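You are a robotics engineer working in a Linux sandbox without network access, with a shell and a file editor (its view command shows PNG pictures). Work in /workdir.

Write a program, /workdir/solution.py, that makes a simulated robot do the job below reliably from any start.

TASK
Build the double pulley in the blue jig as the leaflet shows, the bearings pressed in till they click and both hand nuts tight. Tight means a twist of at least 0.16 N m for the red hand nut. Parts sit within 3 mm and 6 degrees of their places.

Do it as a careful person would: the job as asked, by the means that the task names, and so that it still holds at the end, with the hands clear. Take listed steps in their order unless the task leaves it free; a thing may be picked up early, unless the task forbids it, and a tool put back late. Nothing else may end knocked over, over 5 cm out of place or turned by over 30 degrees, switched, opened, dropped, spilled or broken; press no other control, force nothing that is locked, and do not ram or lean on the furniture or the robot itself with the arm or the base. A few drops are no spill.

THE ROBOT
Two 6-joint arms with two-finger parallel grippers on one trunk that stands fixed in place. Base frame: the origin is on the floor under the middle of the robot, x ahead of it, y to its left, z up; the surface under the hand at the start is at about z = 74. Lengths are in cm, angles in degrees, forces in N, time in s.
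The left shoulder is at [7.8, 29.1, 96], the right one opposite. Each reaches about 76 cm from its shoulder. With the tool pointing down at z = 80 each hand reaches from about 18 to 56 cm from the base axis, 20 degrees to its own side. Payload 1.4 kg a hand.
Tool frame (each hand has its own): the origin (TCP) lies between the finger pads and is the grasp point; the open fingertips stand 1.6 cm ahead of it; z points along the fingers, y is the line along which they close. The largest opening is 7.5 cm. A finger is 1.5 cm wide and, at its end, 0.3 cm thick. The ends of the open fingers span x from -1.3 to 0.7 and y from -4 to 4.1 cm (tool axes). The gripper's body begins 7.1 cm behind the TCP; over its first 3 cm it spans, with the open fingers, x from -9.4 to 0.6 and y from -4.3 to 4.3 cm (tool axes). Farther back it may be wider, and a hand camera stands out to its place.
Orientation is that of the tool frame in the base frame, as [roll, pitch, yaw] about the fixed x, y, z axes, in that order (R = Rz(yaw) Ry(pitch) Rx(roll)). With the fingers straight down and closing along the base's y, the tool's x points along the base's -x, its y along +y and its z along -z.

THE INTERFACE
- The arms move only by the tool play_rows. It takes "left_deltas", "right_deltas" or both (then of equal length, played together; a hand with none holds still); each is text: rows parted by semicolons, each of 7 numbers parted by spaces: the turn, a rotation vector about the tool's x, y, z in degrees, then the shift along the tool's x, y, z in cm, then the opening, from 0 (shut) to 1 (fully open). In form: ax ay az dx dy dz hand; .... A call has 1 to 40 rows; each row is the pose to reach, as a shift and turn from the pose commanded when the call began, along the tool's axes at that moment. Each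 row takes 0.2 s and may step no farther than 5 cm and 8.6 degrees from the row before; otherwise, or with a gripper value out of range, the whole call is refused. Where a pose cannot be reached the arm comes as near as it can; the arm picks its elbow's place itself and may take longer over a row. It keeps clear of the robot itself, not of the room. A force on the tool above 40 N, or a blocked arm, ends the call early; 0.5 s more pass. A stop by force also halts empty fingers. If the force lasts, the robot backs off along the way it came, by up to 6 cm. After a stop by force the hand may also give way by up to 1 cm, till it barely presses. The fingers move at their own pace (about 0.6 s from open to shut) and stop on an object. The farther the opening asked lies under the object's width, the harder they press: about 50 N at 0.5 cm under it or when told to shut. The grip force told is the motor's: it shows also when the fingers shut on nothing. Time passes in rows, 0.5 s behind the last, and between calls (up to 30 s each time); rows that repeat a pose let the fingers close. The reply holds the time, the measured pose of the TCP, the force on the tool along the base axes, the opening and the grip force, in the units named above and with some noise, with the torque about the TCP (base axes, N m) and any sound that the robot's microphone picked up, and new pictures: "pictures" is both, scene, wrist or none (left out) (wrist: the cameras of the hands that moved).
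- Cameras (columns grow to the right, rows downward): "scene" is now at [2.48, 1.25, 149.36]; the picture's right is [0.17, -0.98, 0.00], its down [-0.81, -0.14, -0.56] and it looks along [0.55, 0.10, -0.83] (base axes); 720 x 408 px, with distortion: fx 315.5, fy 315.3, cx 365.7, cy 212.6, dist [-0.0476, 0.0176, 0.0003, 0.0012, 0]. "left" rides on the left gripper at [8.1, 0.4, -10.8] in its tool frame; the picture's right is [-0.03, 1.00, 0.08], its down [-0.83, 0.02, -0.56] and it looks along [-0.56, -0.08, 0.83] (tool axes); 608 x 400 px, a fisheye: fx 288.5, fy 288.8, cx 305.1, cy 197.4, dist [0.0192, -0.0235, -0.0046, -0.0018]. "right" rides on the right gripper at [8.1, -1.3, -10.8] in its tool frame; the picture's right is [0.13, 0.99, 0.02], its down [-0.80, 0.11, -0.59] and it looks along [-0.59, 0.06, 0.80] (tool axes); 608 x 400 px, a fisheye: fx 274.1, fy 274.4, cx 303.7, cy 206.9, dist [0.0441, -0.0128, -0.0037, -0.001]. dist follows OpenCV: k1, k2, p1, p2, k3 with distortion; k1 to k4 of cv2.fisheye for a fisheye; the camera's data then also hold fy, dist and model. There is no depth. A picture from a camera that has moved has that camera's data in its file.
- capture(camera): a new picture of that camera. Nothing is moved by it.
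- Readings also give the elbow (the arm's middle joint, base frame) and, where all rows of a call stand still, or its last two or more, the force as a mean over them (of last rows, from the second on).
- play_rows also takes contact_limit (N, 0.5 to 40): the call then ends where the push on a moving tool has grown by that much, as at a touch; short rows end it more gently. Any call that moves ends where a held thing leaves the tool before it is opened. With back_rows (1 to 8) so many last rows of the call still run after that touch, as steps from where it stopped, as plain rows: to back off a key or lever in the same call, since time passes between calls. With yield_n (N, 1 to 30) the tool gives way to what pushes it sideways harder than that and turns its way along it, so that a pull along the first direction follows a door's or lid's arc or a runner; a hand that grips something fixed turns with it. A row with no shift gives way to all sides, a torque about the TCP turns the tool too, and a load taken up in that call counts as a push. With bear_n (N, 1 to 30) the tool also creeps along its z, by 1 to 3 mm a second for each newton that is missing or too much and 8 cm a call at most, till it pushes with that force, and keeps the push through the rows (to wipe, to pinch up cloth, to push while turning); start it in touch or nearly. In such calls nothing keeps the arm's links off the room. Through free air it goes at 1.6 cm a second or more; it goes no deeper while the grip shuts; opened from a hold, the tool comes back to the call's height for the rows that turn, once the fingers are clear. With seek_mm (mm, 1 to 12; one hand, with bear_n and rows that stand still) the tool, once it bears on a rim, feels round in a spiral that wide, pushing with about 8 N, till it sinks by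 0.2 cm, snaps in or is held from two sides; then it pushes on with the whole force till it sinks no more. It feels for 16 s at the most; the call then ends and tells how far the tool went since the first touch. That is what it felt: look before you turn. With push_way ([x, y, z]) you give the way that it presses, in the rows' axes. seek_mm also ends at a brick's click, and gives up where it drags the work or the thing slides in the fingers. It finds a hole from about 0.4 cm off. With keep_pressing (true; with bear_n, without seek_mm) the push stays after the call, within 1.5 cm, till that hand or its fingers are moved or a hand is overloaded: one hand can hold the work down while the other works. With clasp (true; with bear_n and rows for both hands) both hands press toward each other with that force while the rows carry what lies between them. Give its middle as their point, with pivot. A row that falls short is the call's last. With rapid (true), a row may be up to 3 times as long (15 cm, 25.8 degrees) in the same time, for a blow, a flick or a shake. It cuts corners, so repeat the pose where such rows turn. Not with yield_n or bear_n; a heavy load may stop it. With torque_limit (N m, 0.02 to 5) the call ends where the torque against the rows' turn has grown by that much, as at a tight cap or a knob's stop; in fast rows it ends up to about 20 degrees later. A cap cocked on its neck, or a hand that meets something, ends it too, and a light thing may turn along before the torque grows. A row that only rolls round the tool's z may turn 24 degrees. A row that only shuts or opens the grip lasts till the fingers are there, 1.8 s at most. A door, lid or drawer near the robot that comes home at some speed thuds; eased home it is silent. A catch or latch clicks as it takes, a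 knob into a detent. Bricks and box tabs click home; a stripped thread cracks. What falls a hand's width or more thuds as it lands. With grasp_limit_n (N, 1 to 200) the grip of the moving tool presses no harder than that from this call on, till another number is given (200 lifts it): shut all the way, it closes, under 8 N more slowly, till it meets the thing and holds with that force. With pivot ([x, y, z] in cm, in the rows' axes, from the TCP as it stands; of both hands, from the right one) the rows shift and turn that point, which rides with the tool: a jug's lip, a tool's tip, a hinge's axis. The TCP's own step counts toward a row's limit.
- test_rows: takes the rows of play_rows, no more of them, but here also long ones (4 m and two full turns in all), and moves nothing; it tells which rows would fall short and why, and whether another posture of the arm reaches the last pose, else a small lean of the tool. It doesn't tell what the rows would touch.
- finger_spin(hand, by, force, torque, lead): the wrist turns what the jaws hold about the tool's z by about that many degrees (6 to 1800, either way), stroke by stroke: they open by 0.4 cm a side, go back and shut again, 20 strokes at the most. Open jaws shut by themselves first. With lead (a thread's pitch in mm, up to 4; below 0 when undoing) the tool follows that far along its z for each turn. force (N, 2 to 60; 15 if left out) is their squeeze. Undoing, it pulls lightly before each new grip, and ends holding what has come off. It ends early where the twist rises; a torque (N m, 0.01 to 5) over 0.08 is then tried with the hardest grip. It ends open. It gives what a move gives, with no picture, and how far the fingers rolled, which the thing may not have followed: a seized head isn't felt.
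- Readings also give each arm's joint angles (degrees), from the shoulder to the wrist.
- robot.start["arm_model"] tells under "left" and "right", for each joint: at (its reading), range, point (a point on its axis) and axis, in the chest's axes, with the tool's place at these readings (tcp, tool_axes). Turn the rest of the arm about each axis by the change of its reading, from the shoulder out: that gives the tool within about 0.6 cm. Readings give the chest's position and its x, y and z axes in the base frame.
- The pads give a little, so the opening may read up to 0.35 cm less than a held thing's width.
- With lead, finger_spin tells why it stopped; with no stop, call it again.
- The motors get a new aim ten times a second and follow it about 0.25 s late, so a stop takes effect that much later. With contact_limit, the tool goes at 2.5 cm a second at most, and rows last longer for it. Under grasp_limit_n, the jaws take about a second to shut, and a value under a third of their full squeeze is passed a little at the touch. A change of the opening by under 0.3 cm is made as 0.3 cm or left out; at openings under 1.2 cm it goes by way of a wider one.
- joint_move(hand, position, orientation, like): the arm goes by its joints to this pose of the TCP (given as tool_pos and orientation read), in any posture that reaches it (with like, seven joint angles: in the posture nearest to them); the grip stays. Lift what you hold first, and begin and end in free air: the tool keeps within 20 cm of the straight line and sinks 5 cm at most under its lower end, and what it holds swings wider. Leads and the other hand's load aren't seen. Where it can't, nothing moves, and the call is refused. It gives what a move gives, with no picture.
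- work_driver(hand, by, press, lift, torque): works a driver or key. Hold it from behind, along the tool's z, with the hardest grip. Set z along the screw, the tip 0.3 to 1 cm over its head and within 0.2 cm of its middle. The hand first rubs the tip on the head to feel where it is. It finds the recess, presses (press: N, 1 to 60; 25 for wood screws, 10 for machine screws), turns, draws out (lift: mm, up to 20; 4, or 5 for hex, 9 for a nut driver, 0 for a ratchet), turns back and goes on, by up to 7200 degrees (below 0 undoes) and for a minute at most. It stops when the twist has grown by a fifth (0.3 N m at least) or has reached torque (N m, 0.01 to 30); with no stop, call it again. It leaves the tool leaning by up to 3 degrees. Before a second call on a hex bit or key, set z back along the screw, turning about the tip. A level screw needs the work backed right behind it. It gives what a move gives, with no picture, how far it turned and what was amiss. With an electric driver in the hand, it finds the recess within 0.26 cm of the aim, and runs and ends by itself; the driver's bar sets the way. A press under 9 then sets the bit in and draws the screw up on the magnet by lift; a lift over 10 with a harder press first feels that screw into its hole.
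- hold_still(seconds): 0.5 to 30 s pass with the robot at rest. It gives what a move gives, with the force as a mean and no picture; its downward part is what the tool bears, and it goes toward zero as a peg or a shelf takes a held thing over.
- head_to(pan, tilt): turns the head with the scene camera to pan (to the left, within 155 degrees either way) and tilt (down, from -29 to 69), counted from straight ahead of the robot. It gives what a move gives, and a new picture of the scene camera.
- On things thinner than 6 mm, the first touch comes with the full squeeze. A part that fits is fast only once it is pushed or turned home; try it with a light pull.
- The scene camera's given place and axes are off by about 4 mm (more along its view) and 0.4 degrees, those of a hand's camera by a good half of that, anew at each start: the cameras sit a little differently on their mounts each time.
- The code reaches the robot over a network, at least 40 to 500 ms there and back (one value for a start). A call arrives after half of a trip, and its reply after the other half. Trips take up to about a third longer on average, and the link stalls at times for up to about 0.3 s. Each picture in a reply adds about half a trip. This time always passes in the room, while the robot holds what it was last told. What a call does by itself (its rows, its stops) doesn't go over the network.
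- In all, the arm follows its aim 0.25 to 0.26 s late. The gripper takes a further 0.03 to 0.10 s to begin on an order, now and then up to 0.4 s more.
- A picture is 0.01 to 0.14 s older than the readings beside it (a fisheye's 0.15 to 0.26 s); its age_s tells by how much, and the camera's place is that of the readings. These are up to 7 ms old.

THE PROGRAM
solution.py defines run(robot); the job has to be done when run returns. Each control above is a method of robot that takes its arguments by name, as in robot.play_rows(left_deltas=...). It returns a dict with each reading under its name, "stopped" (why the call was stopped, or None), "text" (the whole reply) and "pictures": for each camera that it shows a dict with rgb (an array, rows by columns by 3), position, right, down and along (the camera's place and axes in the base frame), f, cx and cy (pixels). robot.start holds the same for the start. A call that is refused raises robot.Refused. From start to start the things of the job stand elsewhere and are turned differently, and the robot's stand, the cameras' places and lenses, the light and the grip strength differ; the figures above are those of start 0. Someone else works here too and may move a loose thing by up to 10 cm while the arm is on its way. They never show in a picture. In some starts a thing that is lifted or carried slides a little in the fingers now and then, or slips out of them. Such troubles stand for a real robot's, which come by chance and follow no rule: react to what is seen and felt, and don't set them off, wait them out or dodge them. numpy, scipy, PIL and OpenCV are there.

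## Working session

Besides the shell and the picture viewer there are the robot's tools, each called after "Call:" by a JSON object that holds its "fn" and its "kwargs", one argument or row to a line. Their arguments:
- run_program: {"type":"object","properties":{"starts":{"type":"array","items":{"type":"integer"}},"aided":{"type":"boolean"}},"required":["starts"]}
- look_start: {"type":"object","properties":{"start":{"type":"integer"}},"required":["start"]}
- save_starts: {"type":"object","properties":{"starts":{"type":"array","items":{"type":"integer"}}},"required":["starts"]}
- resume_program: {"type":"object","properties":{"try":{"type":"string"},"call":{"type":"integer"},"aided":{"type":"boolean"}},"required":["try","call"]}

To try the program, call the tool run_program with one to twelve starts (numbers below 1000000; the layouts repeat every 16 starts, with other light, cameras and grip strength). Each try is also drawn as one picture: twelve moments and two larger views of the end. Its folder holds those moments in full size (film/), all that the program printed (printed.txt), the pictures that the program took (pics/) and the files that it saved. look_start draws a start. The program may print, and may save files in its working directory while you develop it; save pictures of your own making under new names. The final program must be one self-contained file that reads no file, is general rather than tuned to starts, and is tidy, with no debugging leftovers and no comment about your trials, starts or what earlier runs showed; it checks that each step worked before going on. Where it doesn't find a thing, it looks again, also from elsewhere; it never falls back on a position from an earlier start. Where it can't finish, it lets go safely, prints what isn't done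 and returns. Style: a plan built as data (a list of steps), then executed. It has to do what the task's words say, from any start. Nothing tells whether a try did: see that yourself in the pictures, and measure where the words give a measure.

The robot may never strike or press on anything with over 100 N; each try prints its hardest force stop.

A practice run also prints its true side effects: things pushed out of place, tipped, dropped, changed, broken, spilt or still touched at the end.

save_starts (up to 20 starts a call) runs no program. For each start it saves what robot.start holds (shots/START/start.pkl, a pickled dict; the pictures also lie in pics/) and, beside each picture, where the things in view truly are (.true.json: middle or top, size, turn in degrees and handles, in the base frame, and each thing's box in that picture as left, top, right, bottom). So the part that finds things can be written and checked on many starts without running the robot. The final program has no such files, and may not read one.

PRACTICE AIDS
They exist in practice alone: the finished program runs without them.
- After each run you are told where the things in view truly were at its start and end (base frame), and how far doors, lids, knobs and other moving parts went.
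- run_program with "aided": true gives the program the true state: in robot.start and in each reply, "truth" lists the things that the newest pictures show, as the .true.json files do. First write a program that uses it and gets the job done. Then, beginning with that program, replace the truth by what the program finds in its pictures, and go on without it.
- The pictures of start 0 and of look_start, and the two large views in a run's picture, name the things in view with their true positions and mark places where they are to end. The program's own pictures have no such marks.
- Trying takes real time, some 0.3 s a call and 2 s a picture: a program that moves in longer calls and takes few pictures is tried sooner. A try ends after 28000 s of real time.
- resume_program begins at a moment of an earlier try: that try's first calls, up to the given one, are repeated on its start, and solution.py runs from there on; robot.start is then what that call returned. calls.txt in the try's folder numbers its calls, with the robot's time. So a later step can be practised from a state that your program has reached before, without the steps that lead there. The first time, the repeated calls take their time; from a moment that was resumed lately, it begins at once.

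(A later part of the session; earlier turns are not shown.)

```bash
cd /workdir && ls runs | tail -8 && python3 dev/press2.py '063_*' 2>&1 | tail -30; diff -r dev/src_062 src | head -80
```

```text
062_start256
062_start257
062_start258
062_start259
063_start215
063_start232
063_start253
063_start258
F19 258 False lean fw 7.2 side -0.4 tip -0.50 0.12 pitch 25 roll 0.0
F19 232 False lean fw 6.4 side -0.5 tip -0.25 0.05 pitch 31 roll -0.1
F19 232 False lean fw 6.5 side -0.2 tip -0.37 -0.09 pitch 30 roll -0.2
F19 215 True lean fw -7.4 side -0.9 tip 0.39 -0.08 pitch 20 roll -0.2
F18 232 False lean fw 9.1 side 1.1 tip -0.28 -0.06 pitch 30 roll -0.1
F18 258 False lean fw 7.5 side -0.2 tip -0.55 0.03 pitch 25 roll -0.1
F18 258 False lean fw 7.3 side -0.1 tip -0.50 0.03 pitch 25 roll -0.2
F18 232 False lean fw 4.6 side -0.3 tip -0.53 0.15 pitch 15 roll 0.1
F14 258 True lean fw 2.2 side 0.0 tip -0.14 0.02 pitch 30 roll 0.1
F14 232 True lean fw 4.9 side 0.3 tip -0.60 -0.04 pitch 15 roll 0.0
F13 258 True lean fw 1.9 side -0.5 tip -0.07 -0.01 pitch 30 roll -0.0
F10 232 True lean fw 3.1 side -0.5 tip 0.01 -0.10 pitch 25 roll 0.0
rest mean [1.26 0.06 -0.02 -0.04 23.56 -0.02] sd [1.15 0.08 0.05 0.04 6.09 0.12]
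rest cocked []
diff -r dev/src_062/l_skills.py src/l_skills.py
319c319
<         A light push settles it and a firm one sends it home; if it is cocked, a third goes to its high side."""
---
>         A light push settles it and firm ones send it home. While it is cocked, they go to its high side."""
331c331
<         for force, off_centre in ((8, 0.0), (firm, 0.0), (firm, 0.45)):
---
>         for force in (8, firm, firm, firm):
334c334,335
<                 shift = -off_centre * np.sign(self.belief.place(bearing)[:3, 2] @ ahead)
---
>                 lean = np.degrees(self.belief.place(bearing)[:3, 2] @ ahead)
>                 shift = -0.45 * np.sign(lean) if abs(lean) > 4 else 0.0
```

```bash
cd /workdir && awk '/STEP press the first/{on=1} on' runs/063_start258/trace.txt | cut -c1-130 | head -90
```

```text
238 STEP press the first bearing in till it clicks cpu 66 scale 0.985
238   sweep 0 (5.957191884255942, 'left', 25, -12)
240   press    l bear11 q0.78/0.7/69  base[4.61 0.04 3.29] y-39.4 t10.5 pinch[0.07 -0.43 6.94] op2.82 F1 TRUE d[-0.6 -0.3 -0.1] t8
242   look     l bear11 q0.71/1.7/80  base[4.61 0.04 3.32] y-39.4 t9.9 pinch[-0.17 0.27 2.40] op2.82 F0 TRUE d[-0.6 -0.3 -0.0] t8
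244   look     l bear11 q0.62/2.2/49  base[4.61 0.05 3.30] y-39.5 t9.1 pinch[-0.13 0.07 1.98] op1.43 F0 TRUE d[-0.6 -0.3 -0.1] t6
247   push 8 False
249   press    l bear11 q0.73/1.7/83  base[4.61 0.05 3.32] y-39.6 t8.2 pinch[-0.17 0.10 2.07] op2.82 F0 TRUE d[-0.6 -0.3 -0.0] t6
251   look     l bear11 q0.70/0.8/81  base[4.61 0.05 3.33] y-39.6 t8.0 pinch[-0.24 0.13 2.31] op2.82 F1 TRUE d[-0.6 -0.3 -0.0] t6
253   look     l bear11 q0.60/1.2/57  base[4.61 0.05 3.32] y-39.5 t7.8 pinch[-0.14 0.02 2.07] op1.43 F0 TRUE d[-0.6 -0.3 -0.0] t6
260   push 24 False
262   press    l bear11 q0.72/1.0/82  base[4.61 0.04 3.32] y-39.6 t7.7 pinch[-0.26 0.12 2.01] op2.82 F2 TRUE d[-0.6 -0.3 -0.0] t6
264   look     l bear11 q0.74/0.9/82  base[4.61 0.04 3.32] y-39.7 t7.7 pinch[-0.05 0.08 2.46] op2.82 F0 TRUE d[-0.6 -0.3 -0.0] t6
266   look     l bear11 q0.63/1.1/58  base[4.61 0.04 3.31] y-39.8 t7.5 pinch[-0.09 0.11 2.07] op1.43 F0 TRUE d[-0.6 -0.3 -0.0] t6
273   push 24 False
275   press    l bear11 q0.75/0.8/83  base[4.61 0.04 3.31] y-39.9 t7.5 pinch[-0.14 0.09 2.03] op2.82 F-0 TRUE d[-0.6 -0.3 -0.0] t7
277   look     l bear11 q0.72/0.9/83  base[4.61 0.04 3.32] y-40.0 t7.5 pinch[-0.20 0.05 2.16] op2.82 F-1 TRUE d[-0.6 -0.3 -0.0] t7
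279   look     l bear11 q0.60/1.0/64  base[4.61 0.04 3.30] y-40.1 t7.6 pinch[-0.09 0.02 2.12] op1.43 F-0 TRUE d[-0.6 -0.3 -0.1] t7
286   push 24 False
287 SETBACK the bearing did not click
288   sweep 0 (6.669369662709909, 'left', 30, -36)
290   press    l bear11 q0.80/2.0/68  base[4.67 0.01 2.86] y-40.2 t2.7 pinch[0.03 -0.29 7.18] op2.82 F0 TRUE d[-0.7 -0.2 0.0] t0
292   look     l bear11 q0.72/1.4/83  base[4.66 -0.01 2.81] y-40.1 t2.3 pinch[0.15 0.18 2.42] op2.82 F-1 TRUE d[-0.7 -0.2 -0.0] t0
294   look     l bear11 q0.61/1.7/66  base[4.66 -0.02 2.79] y-40.2 t1.9 pinch[0.20 -0.07 1.88] op1.43 F1 TRUE d[-0.7 -0.2 -0.1] t0
297   push 8 False
299   press    l bear11 q0.71/1.9/85  base[4.65 -0.01 2.78] y-40.2 t2.1 pinch[0.13 0.12 1.91] op2.82 F0 TRUE d[-0.6 -0.2 -0.1] t0
301   look     l bear11 q0.71/1.2/83  base[4.64 -0.00 2.78] y-40.2 t2.2 pinch[0.07 0.06 2.26] op2.82 F-1 TRUE d[-0.7 -0.2 -0.1] t0
303   look     l bear11 q0.64/1.6/67  base[4.65 -0.00 2.80] y-40.3 t2.2 pinch[0.17 -0.02 1.93] op1.43 F0 TRUE d[-0.8 -0.2 -0.1] t0
307    >> play_rows None ['heard: snap']
308   push 26 True
311   confirm  l bear11 q0.85/1.4/66  base[4.63 -0.04 2.71] y-40.3 t1.5 pinch[-0.11 0.06 7.64] op2.82 F1 TRUE d[-0.8 -0.3 -0.0] t0
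311 STEP press the second bearing in till it clicks cpu 76 scale 0.986
311   sweep 0 (5.675455744119562, 'left', 30, -60)
313   press    l bear6 q0.82/1.3/69  base[-4.65 -0.03 3.31] y-111.3 t6.7 pinch[0.03 0.37 7.56] op2.82 F-1 TRUE d[-0.6 -0.3 -0.1] t
315   look     l bear6 q0.76/2.5/85  base[-4.65 -0.03 3.27] y-111.4 t5.7 pinch[0.67 0.03 2.66] op2.82 F0 TRUE d[-0.7 -0.3 -0.1] t7
317   look     l bear6 q0.76/2.0/85  base[-4.64 -0.03 2.73] y-111.4 t2.0 pinch[0.69 -0.04 2.63] op1.43 F0 TRUE d[-0.6 -0.4 -0.1] t
319   look     l bear6 q0.77/0.6/85  base[-4.64 -0.03 2.72] y-111.4 t2.0 pinch[0.65 0.11 2.67] op1.43 F-1 TRUE d[-0.6 -0.4 -0.1] t
321   look     l bear6 q0.69/2.4/76  base[-4.64 -0.04 2.73] y-111.4 t2.7 pinch[0.50 0.04 1.95] op1.43 F1 TRUE d[-0.7 -0.3 -0.1] t0
324   push 8 False
326   press    l bear6 q0.64/1.0/86  base[-4.64 -0.04 2.74] y-111.5 t2.6 pinch[0.46 -0.05 1.98] op2.82 F0 TRUE d[-0.7 -0.3 -0.1] t
328   look     l bear6 q0.68/0.7/83  base[-4.64 -0.04 2.74] y-111.5 t2.4 pinch[0.04 -0.17 2.29] op2.82 F1 TRUE d[-0.7 -0.3 -0.1] t
330   look     l bear6 q0.73/1.3/71  base[-4.64 -0.04 2.75] y-111.7 t2.4 pinch[0.33 0.11 1.96] op1.43 F-1 TRUE d[-0.6 -0.4 -0.1] t
332   look     l bear6 q0.75/1.3/74  base[-4.64 -0.04 2.73] y-111.7 t2.2 pinch[-0.07 -0.07 2.32] op1.43 F0 TRUE d[-0.6 -0.4 -0.1] 
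334   look     l bear6 q0.69/1.4/65  base[-4.64 -0.04 2.75] y-111.7 t2.3 pinch[0.10 0.02 1.94] op1.43 F-0 TRUE d[-0.7 -0.3 -0.1] t
339    >> play_rows None ['heard: snap']
340   push 24 True
343   confirm  l bear6 q0.79/1.4/66  base[-4.60 -0.02 2.68] y-111.5 t1.5 pinch[-0.41 -0.16 7.77] op2.82 F-1 TRUE d[-0.7 -0.4 -0.1]
```

```bash
cd /workdir && sed -n 305,385p src/l_skills.py; awk '/STEP press the second/{on=1} on' runs/063_start232/trace.txt | cut -c1-130 | head -50
```

```text
        shown = self.watch(arm, thing, spread(0.03, 0.05, 0.4, 0.5)).shows(thing)
        seated = (self.seat_estimate(kind, stud) @ turned).inverse() @ belief.frame(thing)
        if not shown or (np.abs(seated.place[:3, 3]) > 0.27 + short * Z).any() or tilt(seated.place) > SEATS[kind].lean:
            return False
        across, upward = 0.2 if kind is PLATE else 0.05, 0.1 if kind is NUT else 0.04
        belief.settle(seated, spread(across, upward + short, 0.4 + 20 * short, np.inf))
        belief.hand_over(thing, self.base)
        self.fitted[kind, stud], self.workplace.handled = thing, None
        return True

    # Pressing the bearings in.

    def press(self, stud):
        """Push a bearing down, with a fingertip on either side of the stud, until it clicks.
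        A light push settles it and firm ones send it home. While it is cocked, they go to its high side."""
        bearing, tip = self.fitted[BEARING, stud], FINGERTIPS[0] - 0.15 * X
        _, side, pitch, yaw = Planner(self.workplace).sweep(self.belief.place(bearing), ON_BEARING, 0)
        arm, axes, ahead, shift = self.body.use(side), tool_axes(yaw, pitch), turn(Z, yaw) @ X, 0.0
        firm = min(24 + 2 * len(self.tried), 32)

        def over(height):
            top = self.belief.relative(bearing, self.base).place[2, 3] / self.belief.scale + BEARING.height
            return pose(self.seat(BEARING, stud, top)[:3, 3] + shift * ahead + height * Z - axes @ tip, axes)

        self.tried.append(over(0))
        arm.travel(over(0), 2.8)
        for force in (8, firm, firm, firm):
            if stud not in self.clicked:
                self.watch(arm, bearing, IN_WHEEL)
                lean = np.degrees(self.belief.place(bearing)[:3, 2] @ ahead)
                shift = -0.45 * np.sign(lean) if abs(lean) > 4 else 0.0
                self.straddle(arm, bearing, over)
                if arm.push(tip, force):
                    self.clicked.add(stud)
                arm.open(2.8)
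        if stud not in self.clicked:
            raise Setback("the bearing did not click")
        if not self.confirm(arm, bearing, stud):
            raise Setback("the bearing does not lie on its seat")

    def straddle(self, arm, bearing, over):
        """Set the fingertips on a bearing; `over` gives the tool's pose for a height above it."""
        def look():
            self.watch(arm, bearing, IN_WHEEL)
            return np.abs(difference(arm.place, over(0))[:3])

        for attempt in range(5):
            arm.glide(over(0.6), stride=0.7)
            if look()[:2].max() < 0.3 + 0.1 * attempt:
                arm.gap = ON_BEARING.gap
                arm.glide(over(-0.1), stride=0.15)
                if (look() / [1, 1, 2]).max() < 0.16 + 0.04 * attempt:
                    return
        raise Setback("the fingertips do not get on the bearing")

    # Screwing the nuts down.

    def tighten(self, stud):
        """Screw a hand nut down stroke by stroke: briskly while it runs free, then with feeling."""
        nut, grip = self.fitted[NUT, stud], GRIPS[NUT][0]
        planner, place = Planner(self.workplace), self.belief.place(nut)
        span = 144 if planner.sweep(place, grip, 144)[0] < planner.sweep(place, grip, 72)[0] + 4 else 72
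        _, side, pitch, first = planner.sweep(place, grip, span)
        arm = self.body.use(side)

        def axis():
            return self.belief.place(nut)[:3, 3]

        def hold(yaw):
            return pose(axis()) @ grip.hold(self.belief.scale, yaw, pitch)

        def aligned():
            return first - 28 + wrapped(heading(self.belief.place(nut)[:3, 0]) - first + 28, NUT.period)

        self.tried.append(hold(aligned()))
        arm.travel(hold(aligned()), grip.gap)
        for _ in range(3600 // span):
            self.watch(arm, nut, spread(0.01, 0.03, 0.1, 1.5))
            for _ in range(3):
                arm.glide(hold(aligned()))
                if np.abs(difference(arm.place, hold(aligned()))[:3]).max() < 0.25:
299 STEP press the second bearing in till it clicks cpu 83 scale 0.926
299   sweep 0 (6.4653729021586255, 'right', 30, 48)
303   press    r bear11 q0.77/2.6/62  base[-4.70 0.02 3.32] y149.9 t9.8 pinch[0.16 -0.25 7.72] op2.78 F-0 TRUE d[0.0 0.4 -0.0] t9
305   look     r bear11 q0.68/2.2/77  base[-4.70 0.03 3.34] y149.7 t9.2 pinch[-0.18 0.19 2.24] op2.78 F0 TRUE d[0.0 0.4 -0.0] t9
307   look     r bear11 q0.65/2.4/60  base[-4.69 0.03 3.34] y149.6 t8.2 pinch[-0.01 0.28 1.96] op1.40 F0 TRUE d[0.0 0.4 0.0] t6
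309   look     r bear11 q0.68/1.2/69  base[-4.69 0.03 3.35] y149.6 t7.7 pinch[-0.14 0.18 2.26] op1.40 F0 TRUE d[0.0 0.4 0.0] t7
311   look     r bear11 q0.51/1.2/63  base[-4.69 0.03 3.36] y149.7 t7.5 pinch[0.02 -0.02 2.02] op1.40 F-0 TRUE d[0.0 0.4 0.0] t7
314   push 8 False
316   press    r bear11 q0.68/1.0/79  base[-4.69 0.04 3.36] y149.6 t7.2 pinch[0.12 0.01 2.03] op2.78 F0 TRUE d[-0.0 0.4 0.0] t7
318   look     r bear11 q0.74/0.8/77  base[-4.69 0.04 3.37] y149.5 t7.1 pinch[-0.04 0.12 2.22] op2.78 F-0 TRUE d[-0.0 0.4 0.0] t7
320   look     r bear11 q0.62/1.1/64  base[-4.68 0.04 3.36] y149.6 t6.8 pinch[0.05 0.07 1.99] op1.40 F-0 TRUE d[-0.0 0.4 0.0] t7
322   look     r bear11 q0.66/0.9/66  base[-4.68 0.04 3.36] y149.5 t7.0 pinch[-0.08 -0.14 2.17] op1.40 F-1 TRUE d[-0.0 0.4 0.0] t7
324   look     r bear11 q0.63/1.1/64  base[-4.68 0.04 3.36] y149.6 t6.6 pinch[0.13 0.00 1.99] op1.40 F1 TRUE d[-0.0 0.4 0.0] t7
326   look     r bear11 q0.61/0.8/55  base[-4.68 0.05 3.37] y149.6 t6.5 pinch[-0.23 0.09 2.02] op1.40 F0 TRUE d[-0.0 0.4 0.0] t6
328   look     r bear11 q0.68/0.8/58  base[-4.68 0.05 3.37] y149.7 t6.6 pinch[0.05 0.04 1.95] op1.40 F1 TRUE d[-0.0 0.4 0.0] t7
335   push 24 False
337   press    r bear11 q0.74/0.5/78  base[-4.68 0.05 3.37] y149.7 t6.6 pinch[-0.07 0.05 1.97] op2.78 F-0 TRUE d[-0.0 0.4 0.1] t7
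339   look     r bear11 q0.76/0.4/77  base[-4.68 0.05 3.37] y149.6 t6.5 pinch[-0.06 0.05 2.51] op2.78 F0 TRUE d[-0.0 0.4 0.1] t7
341   look     r bear11 q0.55/1.0/53  base[-4.68 0.05 3.36] y149.7 t6.6 pinch[-0.05 -0.09 1.94] op1.40 F1 TRUE d[-0.0 0.4 0.1] t7
348   push 24 False
350   press    r bear11 q0.70/0.7/79  base[-4.68 0.05 3.37] y149.7 t6.6 pinch[0.10 0.08 1.94] op2.78 F1 TRUE d[-0.0 0.4 0.1] t7
352   look     r bear11 q0.76/0.8/76  base[-4.68 0.05 3.37] y149.6 t6.6 pinch[-0.09 -0.07 2.31] op2.78 F0 TRUE d[-0.0 0.4 0.1] t7
354   look     r bear11 q0.65/1.3/63  base[-4.68 0.04 3.35] y149.6 t6.9 pinch[0.13 0.00 1.97] op1.40 F1 TRUE d[-0.0 0.4 0.1] t8
356   look     r bear11 q0.60/1.7/59  base[-4.68 0.04 3.35] y149.6 t7.6 pinch[-0.20 0.16 2.09] op1.40 F0 TRUE d[-0.0 0.4 0.1] t10
358   look     r bear11 q0.53/1.9/71  base[-4.69 0.04 3.32] y149.7 t8.4 pinch[0.14 0.16 2.12] op1.40 F1 TRUE d[0.0 0.4 0.1] t10
360   look     r bear11 q0.61/1.3/67  base[-4.69 0.04 3.33] y149.5 t8.9 pinch[-0.14 0.07 2.21] op1.40 F1 TRUE d[0.0 0.4 0.1] t10
362   look     r bear11 q0.58/0.8/69  base[-4.69 0.04 3.32] y149.5 t9.1 pinch[0.21 -0.01 2.05] op1.40 F1 TRUE d[0.0 0.4 0.1] t10
364   look     r bear11 q0.60/1.1/62  base[-4.69 0.03 3.32] y149.5 t9.4 pinch[-0.21 0.08 2.17] op1.40 F-1 TRUE d[0.0 0.4 0.1] t11
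366   look     r bear11 q0.57/1.1/68  base[-4.69 0.03 3.31] y149.4 t9.3 pinch[0.07 -0.05 2.12] op1.40 F0 TRUE d[0.0 0.4 0.1] t10
373   push 24 False
374 SETBACK the bearing did not click
375   sweep 0 (6.4375577448166466, 'left', 25, -84)
380   press    l bear11 q0.84/1.4/59  base[-4.68 0.02 3.29] y149.5 t9.4 pinch[-0.06 0.16 7.64] op2.84 F-1 TRUE d[0.0 0.4 0.1] t10
382   look     l bear11 q0.76/1.9/79  base[-4.67 0.02 3.27] y149.5 t8.9 pinch[0.77 -0.12 2.20] op2.84 F-0 TRUE d[0.0 0.4 0.1] t10
384   look     l bear11 q0.75/3.2/76  base[-4.65 -0.07 2.71] y149.5 t3.1 pinch[0.71 -0.25 2.11] op1.36 F0 TRUE d[-0.0 0.3 0.1] t0
386   look     l bear11 q0.74/0.9/78  base[-4.65 -0.07 2.72] y149.6 t3.1 pinch[0.71 0.04 2.54] op1.36 F0 TRUE d[-0.0 0.3 0.1] t0
388   look     l bear11 q0.72/1.5/71  base[-4.65 -0.08 2.71] y149.6 t3.4 pinch[0.66 -0.15 1.88] op1.36 F2 TRUE d[-0.0 0.3 0.1] t0
391   push 8 False
393   press    l bear11 q0.71/1.5/79  base[-4.65 -0.08 2.69] y149.5 t3.4 pinch[0.58 -0.12 1.85] op2.76 F1 TRUE d[-0.0 0.3 0.1] t0
395   look     l bear11 q0.70/1.6/77  base[-4.65 -0.06 2.71] y149.6 t3.1 pinch[0.27 -0.03 2.13] op2.76 F0 TRUE d[0.1 0.3 0.1] t0
397   look     l bear11 q0.73/1.4/60  base[-4.66 -0.06 2.70] y149.7 t3.1 pinch[0.34 -0.11 1.81] op1.36 F2 TRUE d[-0.0 0.3 0.1] t0
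401    >> play_rows None ['heard: snap']
402   push 26 True
405   confirm  l bear11 q0.80/1.6/60  base[-4.60 -0.05 2.66] y149.5 t1.6 pinch[0.02 -0.20 7.88] op2.76 F-2 TRUE d[-0.0 0.4 0.1] t0
```

```bash
cd /workdir && cat src/m_plan.py; dev/build.sh final; wc solution.py; grep -n "print(\|truth\|pickle\|open(" solution.py
```

```text
# --------------------------------------------------------------------------------------
# The plan, in the leaflet's order.
# --------------------------------------------------------------------------------------

TRIES = 7


@dataclass
class Step:
    text: str
    action: object
    arguments: tuple = ()


def build_plan():
    def on_both_studs(text, action, *arguments):
        return [Step(text.format(name), action, (*arguments, stud)) for name, stud in (("first", 1), ("second", -1))]

    return [
        Step("find the jig and the parts", Fitter.survey),
        Step("bring out the parts that lie behind the jig", Fitter.gather),
        Step("lay the studded plate in the jig", Fitter.fit, (PLATE, 0)),
        Step("stand the guard on its pins", Fitter.fit, (GUARD, 0)),
        *on_both_studs("put the {} bush on", Fitter.fit, BUSH),
        *on_both_studs("put the {} wheel on", Fitter.fit, WHEEL),
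        *on_both_studs("put the {} bearing on", Fitter.fit, BEARING),
        *on_both_studs("press the {} bearing in till it clicks", Fitter.press),
        *on_both_studs("put the {} spacer on", Fitter.fit, SPACER),
        Step("lay the drilled plate on", Fitter.fit, (COVER, 0)),
        *on_both_studs("put the {} hand nut on", Fitter.fit, NUT),
        *on_both_studs("tighten the {} hand nut", Fitter.tighten),
        Step("make sure that the first hand nut is still tight", Fitter.tighten, (1,)),
        Step("take the hands away", Fitter.withdraw),
    ]


def carry_out(fitter, step):
    """Try a step until it works, beginning each try with empty hands. Returns whether it did."""
    fitter.tried = []
    for _ in range(TRIES):
        try:
            fitter.let_go()
            fitter.workplace.failed = list(fitter.tried)
            step.action(fitter, *step.arguments)
            return True
        except Setback as setback:
            print(f"To {step.text}: {setback}.")
    return False


def run(robot):
    fitter, plan = Fitter(robot), build_plan()
    for index, step in enumerate(plan):
        if not carry_out(fitter, step):
            carry_out(fitter, plan[-1])
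            print("Not done:", "; ".join(left.text for left in plan[index:-1] or plan[-1:]) + ".")
            return
    print("The pulley is built.")
2280 solution.py
  2280  13384 117542 solution.py
911:    def open(self, gap):
1887:            arm.open(grip.gap)
1900:        arm.open(arm.grip.gap)
2122:                arm.open(2.8)
2180:            arm.open(grip.gap)
2215:                arm.open(arm.opening + 2)
2269:            print(f"To {step.text}: {setback}.")
2278:            print("Not done:", "; ".join(left.text for left in plan[index:-1] or plan[-1:]) + ".")
2280:    print("The pulley is built.")
```

Call:
{"fn": "run_program", "kwargs": {
  "starts": [260,261,262,263,264,265,266,267,268,269,270,271]
}}

```text
start 260: the program ran to its end; ended at 1844 s after 702 calls; force stops 0; side effects: none; picture: runs/064_start260/film.png
truly, at the start (base frame, cm): studded side plate middle [57.5, -10.4, 77.8], turned -157.0 degrees; orange cable guard middle [28.6, -48.7, 76.6], turned -94.0 degrees; drilled side plate middle [44.6, -58.3, 76.1], turned 61.0 degrees; brass bush middle [41.5, -26.6, 75.6], turned 88.0 degrees; black pulley wheel middle [70.6, -26.2, 75.7], turned -55.0 degrees; white spacer middle [42.9, -19.9, 75.1], turned -172.0 degrees; brass bush middle [61.2, -49.7, 75.6], turned 160.0 degrees; black pulley wheel middle [35.8, -45.3, 75.7], turned 123.0 degrees; white spacer middle [47.4, -64.3, 75.1], turned 46.0 degrees; ball bearing middle [49.3, 2.1, 75.1], turned -145.0 degrees; red hand nut middle [30.8, -38.1, 75.8], turned -118.0 degrees; ball bearing middle [41.8, -37.3, 75.1], turned -121.0 degrees; red hand nut middle [62.3, -36.2, 75.8], turned -101.0 degrees; plate rest middle [44.2, -58.4, 75.2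], turned -99.0 degrees
truly, at the end (base frame, cm): studded side plate middle [50.6, -38.1, 79.7], turned -122.0 degrees; orange cable guard middle [50.5, -38.1, 79.0], turned -122.0 degrees; drilled side plate middle [50.5, -38.2, 81.3], turned -122.0 degrees; brass bush middle [53.0, -34.2, 78.0], turned 68.0 degrees; black pulley wheel middle [48.1, -41.9, 78.8], turned -37.0 degrees; white spacer middle [53.0, -34.2, 80.6], turned 173.0 degrees; black pulley wheel middle [53.0, -34.2, 78.8], turned -180.0 degrees; white spacer middle [48.2, -41.9, 80.6], turned 68.0 degrees; ball bearing middle [53.0, -34.2, 79.6], turned 173.0 degrees; red hand nut middle [52.9, -34.4, 82.7], turned -139.0 degrees; ball bearing middle [48.1, -41.9, 79.6], turned -125.0 degrees; red hand nut middle [48.0, -42.0, 82.7], turned -139.0 degrees; plate rest middle [44.0, -58.3, 75.2], turned -99.0 degrees
To press the second bearing in till it clicks: the bearing did not click.
The pulley is built.

start 261: the program ran to its end; ended at 2118 s after 817 calls; force stops 0; side effects: none; picture: runs/064_start261/film.png
truly, at the start (base frame, cm): studded side plate middle [59.7, 4.7, 78.0], turned -132.0 degrees; orange cable guard middle [61.9, -22.1, 76.9], turned 30.0 degrees; drilled side plate middle [50.6, -37.9, 76.3], turned 116.0 degrees; brass bush middle [39.0, -15.8, 76.0], turned 114.0 degrees; black pulley wheel middle [43.6, 20.1, 76.0], turned 150.0 degrees; white spacer middle [30.8, -50.0, 75.5], turned -123.0 degrees; brass bush middle [36.2, -0.8, 76.0], turned 19.0 degrees; black pulley wheel middle [31.3, -33.7, 76.0], turned -33.0 degrees; white spacer middle [28.2, -27.8, 75.5], turned 120.0 degrees; ball bearing middle [62.1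, -6.2, 75.5], turned 67.0 degrees; red hand nut middle [30.0, -11.6, 76.1], turned 144.0 degrees; ball bearing middle [41.3, -34.9, 75.5], turned 87.0 degrees; red hand nut middle [47.6, -58.6, 76.1], turned 95.0 degrees; plate rest middle [50.9, -38.4, 75.6], turned -75.0 degrees
truly, at the end (base frame, cm): studded side plate middle [51.3, -17.0, 79.9], turned -101.0 degrees; orange cable guard middle [51.3, -17.0, 79.2], turned 79.0 degrees; drilled side plate middle [51.3, -17.1, 81.3], turned -102.0 degrees; black pulley wheel middle [50.4, -21.3, 79.0], turned 128.0 degrees; black pulley wheel middle [52.2, -12.8, 79.0], turned 53.0 degrees; ball bearing middle [50.4, -21.3, 79.8], turned -64.0 degrees; red hand nut middle [50.6, -21.2, 82.7], turned -2.0 degrees; red hand nut middle [52.2, -12.7, 82.7], turned 73.0 degrees; yellow weight plate middle [54.2, 65.4, 78.7], turned -11.0 degrees; red weight plate middle [55.0, 69.7, 80.5], turned -11.0 degrees; plate rest middle [50.8, -38.4, 75.6], turned -75.0 degrees; blue weight plate middle [55.8, 74.1, 79.5], turned -11.0 degrees
To put the first bearing on: the bearing does not show between the fingers.
To put the first bearing on: the right arm was stopped: stopped in row 16 (right hand): the held thing left the tool; the commanded pose is now the measured one.
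The pulley is built.

start 262: the program ran to its end; ended at 3378 s after 947 calls; force stops 0; side effects: none; picture: runs/064_start262/film.png
truly, at the start (base frame, cm): studded side plate middle [54.4, 37.3, 76.4], turned -11.0 degrees; orange cable guard middle [33.5, 27.4, 75.3], turned -29.0 degrees; drilled side plate middle [51.9, -21.8, 74.6], turned -65.0 degrees; brass bush middle [46.6, 24.7, 74.3], turned -55.0 degrees; black pulley wheel middle [37.9, 35.9, 74.3], turned -4.0 degrees; white spacer middle [45.1, 19.1, 73.7], turned 48.0 degrees; brass bush middle [31.6, 13.5, 74.3], turned 45.0 degrees; black pulley wheel middle [39.2, -21.2, 74.3], turned 107.0 degrees; white spacer middle [36.7, -9.8, 73.7], turned -110.0 degrees; ball bearing middle [53.0, 8.3, 73.7], turned -149.0 degrees; red hand nut middle [32.4, -31.2, 74.4], turned -173.0 degrees; ball bearing middle [30.9, 8.6, 73.7], turned -105.0 degrees; red hand nut middle [33.0, 0.2, 74.4], turned 67.0 degrees; plate rest middle [52.2, -22.2, 73.8], turned -92.0 degrees
truly, at the end (base frame, cm): studded side plate middle [54.4, 37.3, 76.4], turned -11.0 degrees; orange cable guard middle [33.5, 27.4, 75.3], turned -29.0 degrees; drilled side plate middle [51.9, -21.8, 74.6], turned -65.0 degrees; brass bush middle [46.6, 24.7, 74.3], turned -55.0 degrees; black pulley wheel middle [37.9, 35.9, 74.3], turned -4.0 degrees; white spacer middle [45.1, 19.1, 73.7], turned 48.0 degrees; brass bush middle [31.6, 13.5, 74.3], turned 45.0 degrees; black pulley wheel middle [39.2, -21.2, 74.3], turned 107.0 degrees; white spacer middle [36.7, -9.8, 73.7], turned -110.0 degrees; ball bearing middle [53.0, 8.3, 73.7], turned -149.0 degrees; red hand nut middle [32.4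, -31.2, 74.4], turned -173.0 degrees; ball bearing middle [30.9, 8.6, 73.7], turned -105.0 degrees; red hand nut middle [33.0, 0.2, 74.4], turned 67.0 degrees; yellow weight plate middle [31.6, 85.9, 76.9], turned 1.0 degrees
To lay the studded plate in the jig: no studded plate is to be seen.
To lay the studded plate in the jig: no studded plate is to be seen.
To lay the studded plate in the jig: no studded plate is to be seen.
To lay the studded plate in the jig: no studded plate is to be seen.
To lay the studded plate in the jig: no studded plate is to be seen.
To lay the studded plate in the jig: no studded plate is to be seen.
To lay the studded plate in the jig: no studded plate is to be seen.
Not done: lay the studded plate in the jig; stand the guard on its pins; put the first bush on; put the second bush on; put the first wheel on; put the second wheel on; put the first bearing on; put the second bearing on; press the first bearing in till it clicks; press the second bearing in till it clicks; put the first spacer on; put the second spacer on; lay the drilled plate on; put the first hand nut on; put the second hand nut on; tighten the first hand nut; tighten the second hand nut; make sure that the first hand nut is still tight.

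start 263: the program ran to its end; ended at 2006 s after 841 calls; force stops 0; side effects: none; picture: runs/064_start263/film.png
truly, at the start (base frame, cm): studded side plate middle [62.7, 10.7, 76.5], turned -59.0 degrees; orange cable guard middle [67.4, 22.2, 75.4], turned 66.0 degrees; drilled side plate middle [56.0, -21.6, 74.6], turned 129.0 degrees; brass bush middle [55.9, 25.9, 74.4], turned 56.0 degrees; black pulley wheel middle [43.3, 30.3, 74.4], turned -55.0 degrees; white spacer middle [51.3, 18.6, 73.8], turned -113.0 degrees; brass bush middle [57.3, -30.5, 74.4], turned 0.0 degrees; black pulley wheel middle [33.5, -8.4, 74.4], turned 180.0 degrees; white spacer middle [45.8, -1.3, 73.8], turned 109.0 degrees; ball bearing middle [38.5, -1.7, 73.8], turned 83.0 degrees; red hand nut middle [43.2, 8.5, 74.5], turned 124.0 degrees; ball bearing middle [63.6, 31.7, 73.8], turned 133.0 degrees; red hand nut middle [33.1, 11.2, 74.5], turned 51.0 degrees
truly, at the end (base frame, cm): studded side plate middle [52.9, 3.3, 78.4], turned -84.0 degrees; orange cable guard middle [52.9, 3.3, 77.7], turned 96.0 degrees; drilled side plate middle [53.0, 3.3, 79.9], turned -84.0 degrees; black pulley wheel middle [52.5, 7.8, 77.5], turned -108.0 degrees; black pulley wheel middle [53.3, -1.2, 77.5], turned 178.0 degrees; ball bearing middle [52.5, 7.8, 78.3], turned 112.0 degrees; red hand nut middle [52.3, 7.7, 81.4], turned -146.0 degrees; ball bearing middle [53.3, -1.2, 78.3], turned 85.0 degrees; red hand nut middle [53.3, -1.0, 81.4], turned 143.0 degrees; yellow weight plate middle [30.7, 82.8, 77.0], turned 7.0 degrees
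To put the second wheel on: the wheel does not show between the fingers.
To put the second spacer on: the spacer is not where it was.
The pulley is built.

start 264: the program ran to its end; ended at 2234 s after 926 calls; force stops 0; side effects: none; picture: runs/064_start264/film.png
truly, at the start (base frame, cm): studded side plate middle [66.8, 33.8, 77.0], turned -128.0 degrees; orange cable guard middle [30.2, -15.1, 75.9], turned -159.0 degrees; drilled side plate middle [60.1, -16.7, 75.4], turned 82.0 degrees; brass bush middle [33.4, 15.8, 75.0], turned -142.0 degrees; black pulley wheel middle [46.8, 42.7, 75.0], turned 137.0 degrees; white spacer middle [35.1, 37.6, 74.5], turned -62.0 degrees; brass bush middle [37.2, -14.2, 75.0], turned 122.0 degrees; black pulley wheel middle [36.6, -21.2, 75.0], turned 63.0 degrees; ball bearing middle [35.5, 28.4, 74.5], turned 117.0 degrees; red hand nut middle [37.0, 3.3, 75.1], turned 159.0 degrees; ball bearing middle [45.5, 15.9, 74.5], turned 85.0 degrees; red hand nut middle [34.2, -4.9, 75.1], turned 68.0 degrees; plate rest middle [59.9, -17.2, 74.6], turned -73.0 degrees
truly, at the end (base frame, cm): studded side plate middle [52.1, 5.2, 78.8], turned -94.0 degrees; orange cable guard middle [52.1, 5.3, 78.1], turned -94.0 degrees; drilled side plate middle [52.1, 5.3, 80.3], turned 86.0 degrees; black pulley wheel middle [52.4, 9.5, 78.0], turned 61.0 degrees; black pulley wheel middle [51.8, 1.0, 78.0], turned 93.0 degrees; red hand nut middle [52.3, 9.6, 81.6], turned 116.0 degrees; red hand nut middle [51.9, 1.1, 81.6], turned 44.0 degrees; yellow weight plate middle [43.8, 87.3, 77.7], turned -3.0 degrees
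To put the second bush on: the left arm was stopped: stopped in row 8 (left hand): the held thing left the tool; the commanded pose is now the measured one.
To put the second bush on: the right arm was stopped: stopped in row 15 (right hand): the held thing left the tool; the commanded pose is now the measured one.
The pulley is built.

start 265: the program ran to its end; ended at 1963 s after 850 calls; force stops 0; side effects: none; picture: runs/064_start265/film.png
truly, at the start (base frame, cm): studded side plate middle [52.0, 30.8, 77.1], turned -97.0 degrees; orange cable guard middle [37.4, 19.7, 76.0], turned 158.0 degrees; drilled side plate middle [52.3, -17.6, 75.4], turned 67.0 degrees; brass bush middle [62.4, -11.5, 75.0], turned 118.0 degrees; black pulley wheel middle [34.2, 45.5, 75.0], turned 124.0 degrees; white spacer middle [62.1, 12.8, 74.4], turned -29.0 degrees; brass bush middle [39.9, 28.1, 75.0], turned 126.0 degrees; black pulley wheel middle [44.4, -28.3, 75.0], turned -54.0 degrees; white spacer middle [31.0, -11.7, 74.4], turned -6.0 degrees; ball bearing middle [60.5, 7.3, 74.4], turned -84.0 degrees; red hand nut middle [33.0, 31.4, 75.1], turned -13.0 degrees; ball bearing middle [33.3, -24.6, 74.4], turned -165.0 degrees; red hand nut middle [31.0, 9.7, 75.1], turned -86.0 degrees; plate rest middle [52.8, -17.6, 74.6], turned -122.0 degrees
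truly, at the end (base frame, cm): studded side plate middle [52.1, 9.4, 79.1], turned -89.0 degrees; orange cable guard middle [52.1, 9.4, 78.3], turned 91.0 degrees; drilled side plate middle [52.1, 9.4, 80.6], turned 91.0 degrees; black pulley wheel middle [52.1, 13.9, 78.2], turned 43.0 degrees; black pulley wheel middle [52.1, 4.9, 78.2], turned -8.0 degrees; red hand nut middle [52.2, 5.0, 82.1], turned 72.0 degrees; ball bearing middle [52.1, 4.9, 79.0], turned -152.0 degrees; red hand nut middle [51.9, 14.0, 82.1], turned 145.0 degrees
The pulley is built.

start 266: the program ran to its end; ended at 1785 s after 809 calls; force stops 0; side effects: none; picture: runs/064_start266/film.png
truly, at the start (base frame, cm): studded side plate middle [71.2, 2.0, 76.3], turned 64.0 degrees; orange cable guard middle [35.3, -33.8, 75.2], turned 55.0 degrees; drilled side plate middle [52.0, -45.6, 74.6], turned -43.0 degrees; brass bush middle [44.9, -32.0, 74.2], turned 1.0 degrees; black pulley wheel middle [61.6, 21.4, 74.2], turned 39.0 degrees; white spacer middle [44.0, 23.9, 73.6], turned -79.0 degrees; brass bush middle [46.1, 17.5, 74.2], turned -35.0 degrees; black pulley wheel middle [40.3, -53.2, 74.2], turned 40.0 degrees; white spacer middle [61.1, -50.1, 73.6], turned -151.0 degrees; ball bearing middle [51.2, 21.7, 73.6], turned -159.0 degrees; red hand nut middle [42.8, -37.3, 74.3], turned 31.0 degrees; ball bearing middle [67.1, -17.0, 73.6], turned 151.0 degrees; red hand nut middle [37.9, -8.9, 74.3], turned 174.0 degrees; plate rest middle [51.5, -45.7, 73.8], turned -79.0 degrees
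truly, at the end (base frame, cm): studded side plate middle [56.4, -16.1, 78.2], turned 75.0 degrees; orange cable guard middle [56.4, -16.1, 77.5], turned 75.0 degrees; drilled side plate middle [56.4, -16.1, 79.7], turned 76.0 degrees; black pulley wheel middle [55.3, -20.3, 77.3], turned 8.0 degrees; white spacer middle [55.3, -20.4, 79.0], turned -125.0 degrees; black pulley wheel middle [57.5, -11.7, 77.3], turned 117.0 degrees; white spacer middle [57.5, -11.8, 79.0], turned -114.0 degrees; ball bearing middle [55.3, -20.3, 78.1], turned 153.0 degrees; red hand nut middle [55.4, -20.5, 81.1], turned -39.0 degrees; ball bearing middle [57.5, -11.7, 78.1], turned 114.0 degrees; red hand nut middle [57.6, -11.7, 81.1], turned 33.0 degrees; plate rest middle [51.5, -45.7, 73.8], turned -79.0 degrees
To bring out the parts that lie behind the jig: the fingers shut to 0.0 cm, which does not suit the bearing.
To put the second bush on: the bush does not show between the fingers.
The pulley is built.

start 267: the program ran to its end; ended at 2036 s after 836 calls; force stops 0; side effects: none; picture: runs/064_start267/film.png
truly, at the start (base frame, cm): studded side plate middle [57.1, 7.8, 76.6], turned 115.0 degrees; orange cable guard middle [59.4, -3.6, 75.5], turned -4.0 degrees; drilled side plate middle [54.7, -36.1, 75.0], turned 88.0 degrees; brass bush middle [37.6, -11.3, 74.6], turned -126.0 degrees; black pulley wheel middle [58.5, 23.3, 74.6], turned -76.0 degrees; white spacer middle [34.7, 10.1, 74.1], turned -59.0 degrees; brass bush middle [62.4, 0.0, 74.6], turned 11.0 degrees; black pulley wheel middle [26.1, -42.2, 74.6], turned -22.0 degrees; white spacer middle [31.3, -14.9, 74.1], turned -64.0 degrees; ball bearing middle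 [34.7, -5.1, 74.1], turned 136.0 degrees; red hand nut middle [49.4, 24.1, 74.7], turned -70.0 degrees; ball bearing middle [47.7, -36.0, 74.1], turned 120.0 degrees; red hand nut middle [28.7, -34.1, 74.7], turned 132.0 degrees; plate rest middle [54.5, -35.6, 74.2], turned -67.0 degrees
truly, at the end (base frame, cm): studded side plate middle [49.1, -9.6, 78.5], turned 80.0 degrees; orange cable guard middle [49.0, -9.6, 77.8], turned 79.0 degrees; drilled side plate middle [49.1, -9.7, 79.9], turned -100.0 degrees; black pulley wheel middle [48.3, -13.9, 77.6], turned -86.0 degrees; black pulley wheel middle [49.8, -5.4, 77.6], turned 102.0 degrees; ball bearing middle [49.8, -5.4, 78.4], turned 97.0 degrees; red hand nut middle [48.4, -13.8, 81.3], turned 30.0 degrees; ball bearing middle [48.3, -13.9, 78.4], turned 160.0 degrees; red hand nut middle [49.8, -5.5, 81.3], turned -115.0 degrees; yellow weight plate middle [50.6, 72.8, 77.3], turned -10.0 degrees; red weight plate middle [51.4, 77.2, 79.1], turned -10.0 degrees; plate rest middle [54.0, -35.8, 74.2], turned -66.0 degrees; blue weight plate middle [52.1, 81.5, 78.1], turned -10.0 degrees
To put the first bush on: the right arm was stopped: stopped in row 8 (right hand): the held thing left the tool; the commanded pose is now the measured one.
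To put the first bush on: the right arm was stopped: stopped in row 9 (right hand): the held thing left the tool; the commanded pose is now the measured one.
To lay the drilled plate on: the right arm was stopped: stopped in row 8 (right hand): the held thing left the tool; the commanded pose is now the measured one.
The pulley is built.

start 268: the program ran to its end; ended at 1891 s after 759 calls; force stops 0; side effects: none; picture: runs/064_start268/film.png
truly, at the start (base frame, cm): studded side plate middle [32.8, 25.7, 77.0], turned -94.0 degrees; orange cable guard middle [47.6, 13.4, 76.0], turned 122.0 degrees; drilled side plate middle [58.6, -27.5, 75.4], turned 86.0 degrees; brass bush middle [43.9, -32.7, 75.0], turned 140.0 degrees; black pulley wheel middle [53.7, 28.4, 75.1], turned -82.0 degrees; white spacer middle [33.3, 3.0, 74.5], turned -94.0 degrees; brass bush middle [42.9, 3.6, 75.0], turned 142.0 degrees; black pulley wheel middle [64.6, 0.4, 75.1], turned 144.0 degrees; white spacer middle [55.0, -15.3, 74.5], turned 69.0 degrees; ball bearing middle [57.4, 18.0, 74.5], turned -172.0 degrees; red hand nut middle [37.9, -21.9, 75.1], turned -77.0 degrees; ball bearing middle [49.9, -22.2, 74.5], turned -146.0 degrees; red hand nut middle [51.8, 18.2, 75.1], turned -165.0 degrees; plate rest middle [58.3, -27.1, 74.6], turned -105.0 degrees
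truly, at the end (base frame, cm): studded side plate middle [49.1, -3.3, 78.9], turned -89.0 degrees; orange cable guard middle [49.2, -3.3, 78.2], turned 91.0 degrees; drilled side plate middle [49.1, -3.4, 80.4], turned 91.0 degrees; black pulley wheel middle [49.1, 1.0, 78.1], turned -141.0 degrees; black pulley wheel middle [49.3, -7.7, 78.1], turned 115.0 degrees; red hand nut middle [49.3, -7.8, 81.8], turned -78.0 degrees; red hand nut middle [49.0, 1.1, 81.8], turned 109.0 degrees; yellow weight plate middle [33.6, 79.9, 77.7], turned 5.0 degrees; red weight plate middle [33.8, 82.1, 79.6], turned 2.0 degrees; blue weight plate middle [33.7, 86.5, 78.5], turned 2.0 degrees; slotted plate holder middle [33.6, 88.7, 75.3], turned -88.0 degrees
To put the second bearing on: the bearing is not where it was.
To press the first bearing in till it clicks: the bearing did not click.
The pulley is built.

start 269: the program ran to its end; ended at 1670 s after 791 calls; force stops 0; side effects: none; picture: runs/064_start269/film.png
truly, at the start (base frame, cm): studded side plate middle [61.2, 44.2, 76.4], turned 138.0 degrees; orange cable guard middle [49.7, 25.5, 75.3], turned 74.0 degrees; drilled side plate middle [64.1, -8.1, 74.5], turned 35.0 degrees; brass bush middle [41.1, 36.3, 74.3], turned -64.0 degrees; black pulley wheel middle [68.6, 25.7, 74.3], turned -165.0 degrees; white spacer middle [44.9, 4.3, 73.7], turned -12.0 degrees; brass bush middle [36.4, 26.2, 74.3], turned 148.0 degrees; black pulley wheel middle [66.5, 10.2, 74.3], turned -104.0 degrees; white spacer middle [49.2, 33.3, 73.7], turned -104.0 degrees; ball bearing middle [46.7, -26.0, 73.7], turned -76.0 degrees; red hand nut middle [41.6, 46.5, 74.4], turned -18.0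 degrees; ball bearing middle [33.6, 4.4, 73.7], turned -39.0 degrees; red hand nut middle [44.8, -5.5, 74.4], turned -135.0 degrees; yellow weight plate middle [38.6, 92.5, 76.9], turned 3.0 degrees; red weight plate middle [38.4, 96.9, 78.7], turned 3.0 degrees
truly, at the end (base frame, cm): studded side plate middle [55.1, 11.7, 78.4], turned 92.0 degrees; orange cable guard middle [55.0, 11.6, 77.6], turned 92.0 degrees; drilled side plate middle [55.1, 11.6, 79.9], turned -88.0 degrees; black pulley wheel middle [55.2, 7.1, 77.5], turned 131.0 degrees; black pulley wheel middle [54.9, 16.2, 77.5], turned -151.0 degrees; red hand nut middle [55.2, 7.2, 81.4], turned 126.0 degrees; red hand nut middle [54.9, 16.1, 81.4], turned -92.0 degrees
To put the second hand nut on: the left arm was stopped: stopped in row 8 (left hand): the held thing left the tool; the commanded pose is now the measured one.
The pulley is built.

start 270: the program ran to its end; ended at 2271 s after 820 calls; force stops 0; side effects: none; picture: runs/064_start270/film.png
truly, at the start (base frame, cm): studded side plate middle [48.6, 33.6, 77.6], turned 165.0 degrees; orange cable guard middle [34.5, 22.7, 76.5], turned -18.0 degrees; drilled side plate middle [60.0, -13.3, 75.8], turned 78.0 degrees; brass bush middle [50.9, 16.9, 75.5], turned -48.0 degrees; black pulley wheel middle [56.8, -1.7, 75.5], turned -95.0 degrees; white spacer middle [53.0, 3.8, 74.9], turned 148.0 degrees; brass bush middle [43.6, -42.8, 75.5], turned 158.0 degrees; black pulley wheel middle [51.8, -22.4, 75.5], turned -93.0 degrees; white spacer middle [49.5, -9.9, 74.9], turned -9.0 degrees; ball bearing middle [39.6, 30.6, 74.9], turned -93.0 degrees; red hand nut middle [35.8, -6.3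, 75.6], turned 78.0 degrees; ball bearing middle [53.1, -31.9, 74.9], turned 5.0 degrees; red hand nut middle [27.9, 28.3, 75.6], turned -94.0 degrees
truly, at the end (base frame, cm): studded side plate middle [46.5, 2.5, 79.5], turned 102.0 degrees; orange cable guard middle [46.5, 2.5, 78.8], turned -78.0 degrees; drilled side plate middle [46.6, 2.6, 81.0], turned 102.0 degrees; black pulley wheel middle [47.4, -1.9, 78.6], turned -62.0 degrees; black pulley wheel middle [45.6, 6.9, 78.6], turned -32.0 degrees; red hand nut middle [45.5, 6.8, 82.4], turned -136.0 degrees; red hand nut middle [47.4, -1.7, 82.4], turned 80.0 degrees
To put the second bush on: the right arm was stopped: stopped in row 9 (right hand): the held thing left the tool; the commanded pose is now the measured one.
To lay the drilled plate on: the right arm was stopped: stopped in row 12 (right hand): the held thing left the tool; the commanded pose is now the measured one.
To lay the drilled plate on: the fingers do not get round the drilled plate.
To lay the drilled plate on: the fingers do not get round the drilled plate.
To lay the drilled plate on: the fingers do not get round the drilled plate.
The pulley is built.

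start 271: the program ran to its end; ended at 1838 s after 675 calls; force stops 0; side effects: none; picture: runs/064_start271/film.png
truly, at the start (base frame, cm): studded side plate middle [49.1, 34.9, 76.6], turned 102.0 degrees; orange cable guard middle [52.0, -11.4, 75.5], turned 174.0 degrees; drilled side plate middle [63.2, -16.5, 75.0], turned 132.0 degrees; brass bush middle [37.0, 5.4, 74.6], turned 106.0 degrees; black pulley wheel middle [36.2, 39.8, 74.6], turned -69.0 degrees; white spacer middle [43.2, 4.9, 74.1], turned -174.0 degrees; brass bush middle [58.1, -4.6, 74.6], turned -1.0 degrees; black pulley wheel middle [44.2, -22.6, 74.6], turned -109.0 degrees; white spacer middle [53.9, 22.5, 74.1], turned 79.0 degrees; ball bearing middle [39.8, 10.9, 74.1], turned -81.0 degrees; red hand nut middle [28.0, 23.8, 74.7], turned -133.0 degrees; ball bearing middle [34.5, 23.4, 74.1], turned -42.0 degrees; red hand nut middle [38.3, -3.1, 74.7], turned 136.0 degrees; leaflet middle [72.3, 21.3, 87.1], turned -82.0 degrees
truly, at the end (base frame, cm): studded side plate middle [48.1, 12.5, 78.5], turned 95.0 degrees; orange cable guard middle [48.1, 12.5, 77.8], turned -84.0 degrees; drilled side plate middle [48.1, 12.5, 79.9], turned -84.0 degrees; black pulley wheel middle [47.7, 16.7, 77.6], turned -134.0 degrees; black pulley wheel middle [48.5, 8.2, 77.6], turned -74.0 degrees; red hand nut middle [48.6, 8.2, 81.3], turned -12.0 degrees; red hand nut middle [47.7, 16.6, 81.3], turned -85.0 degrees; yellow weight plate middle [27.4, 92.3, 77.3], turned 6.0 degrees
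The pulley is built.
```

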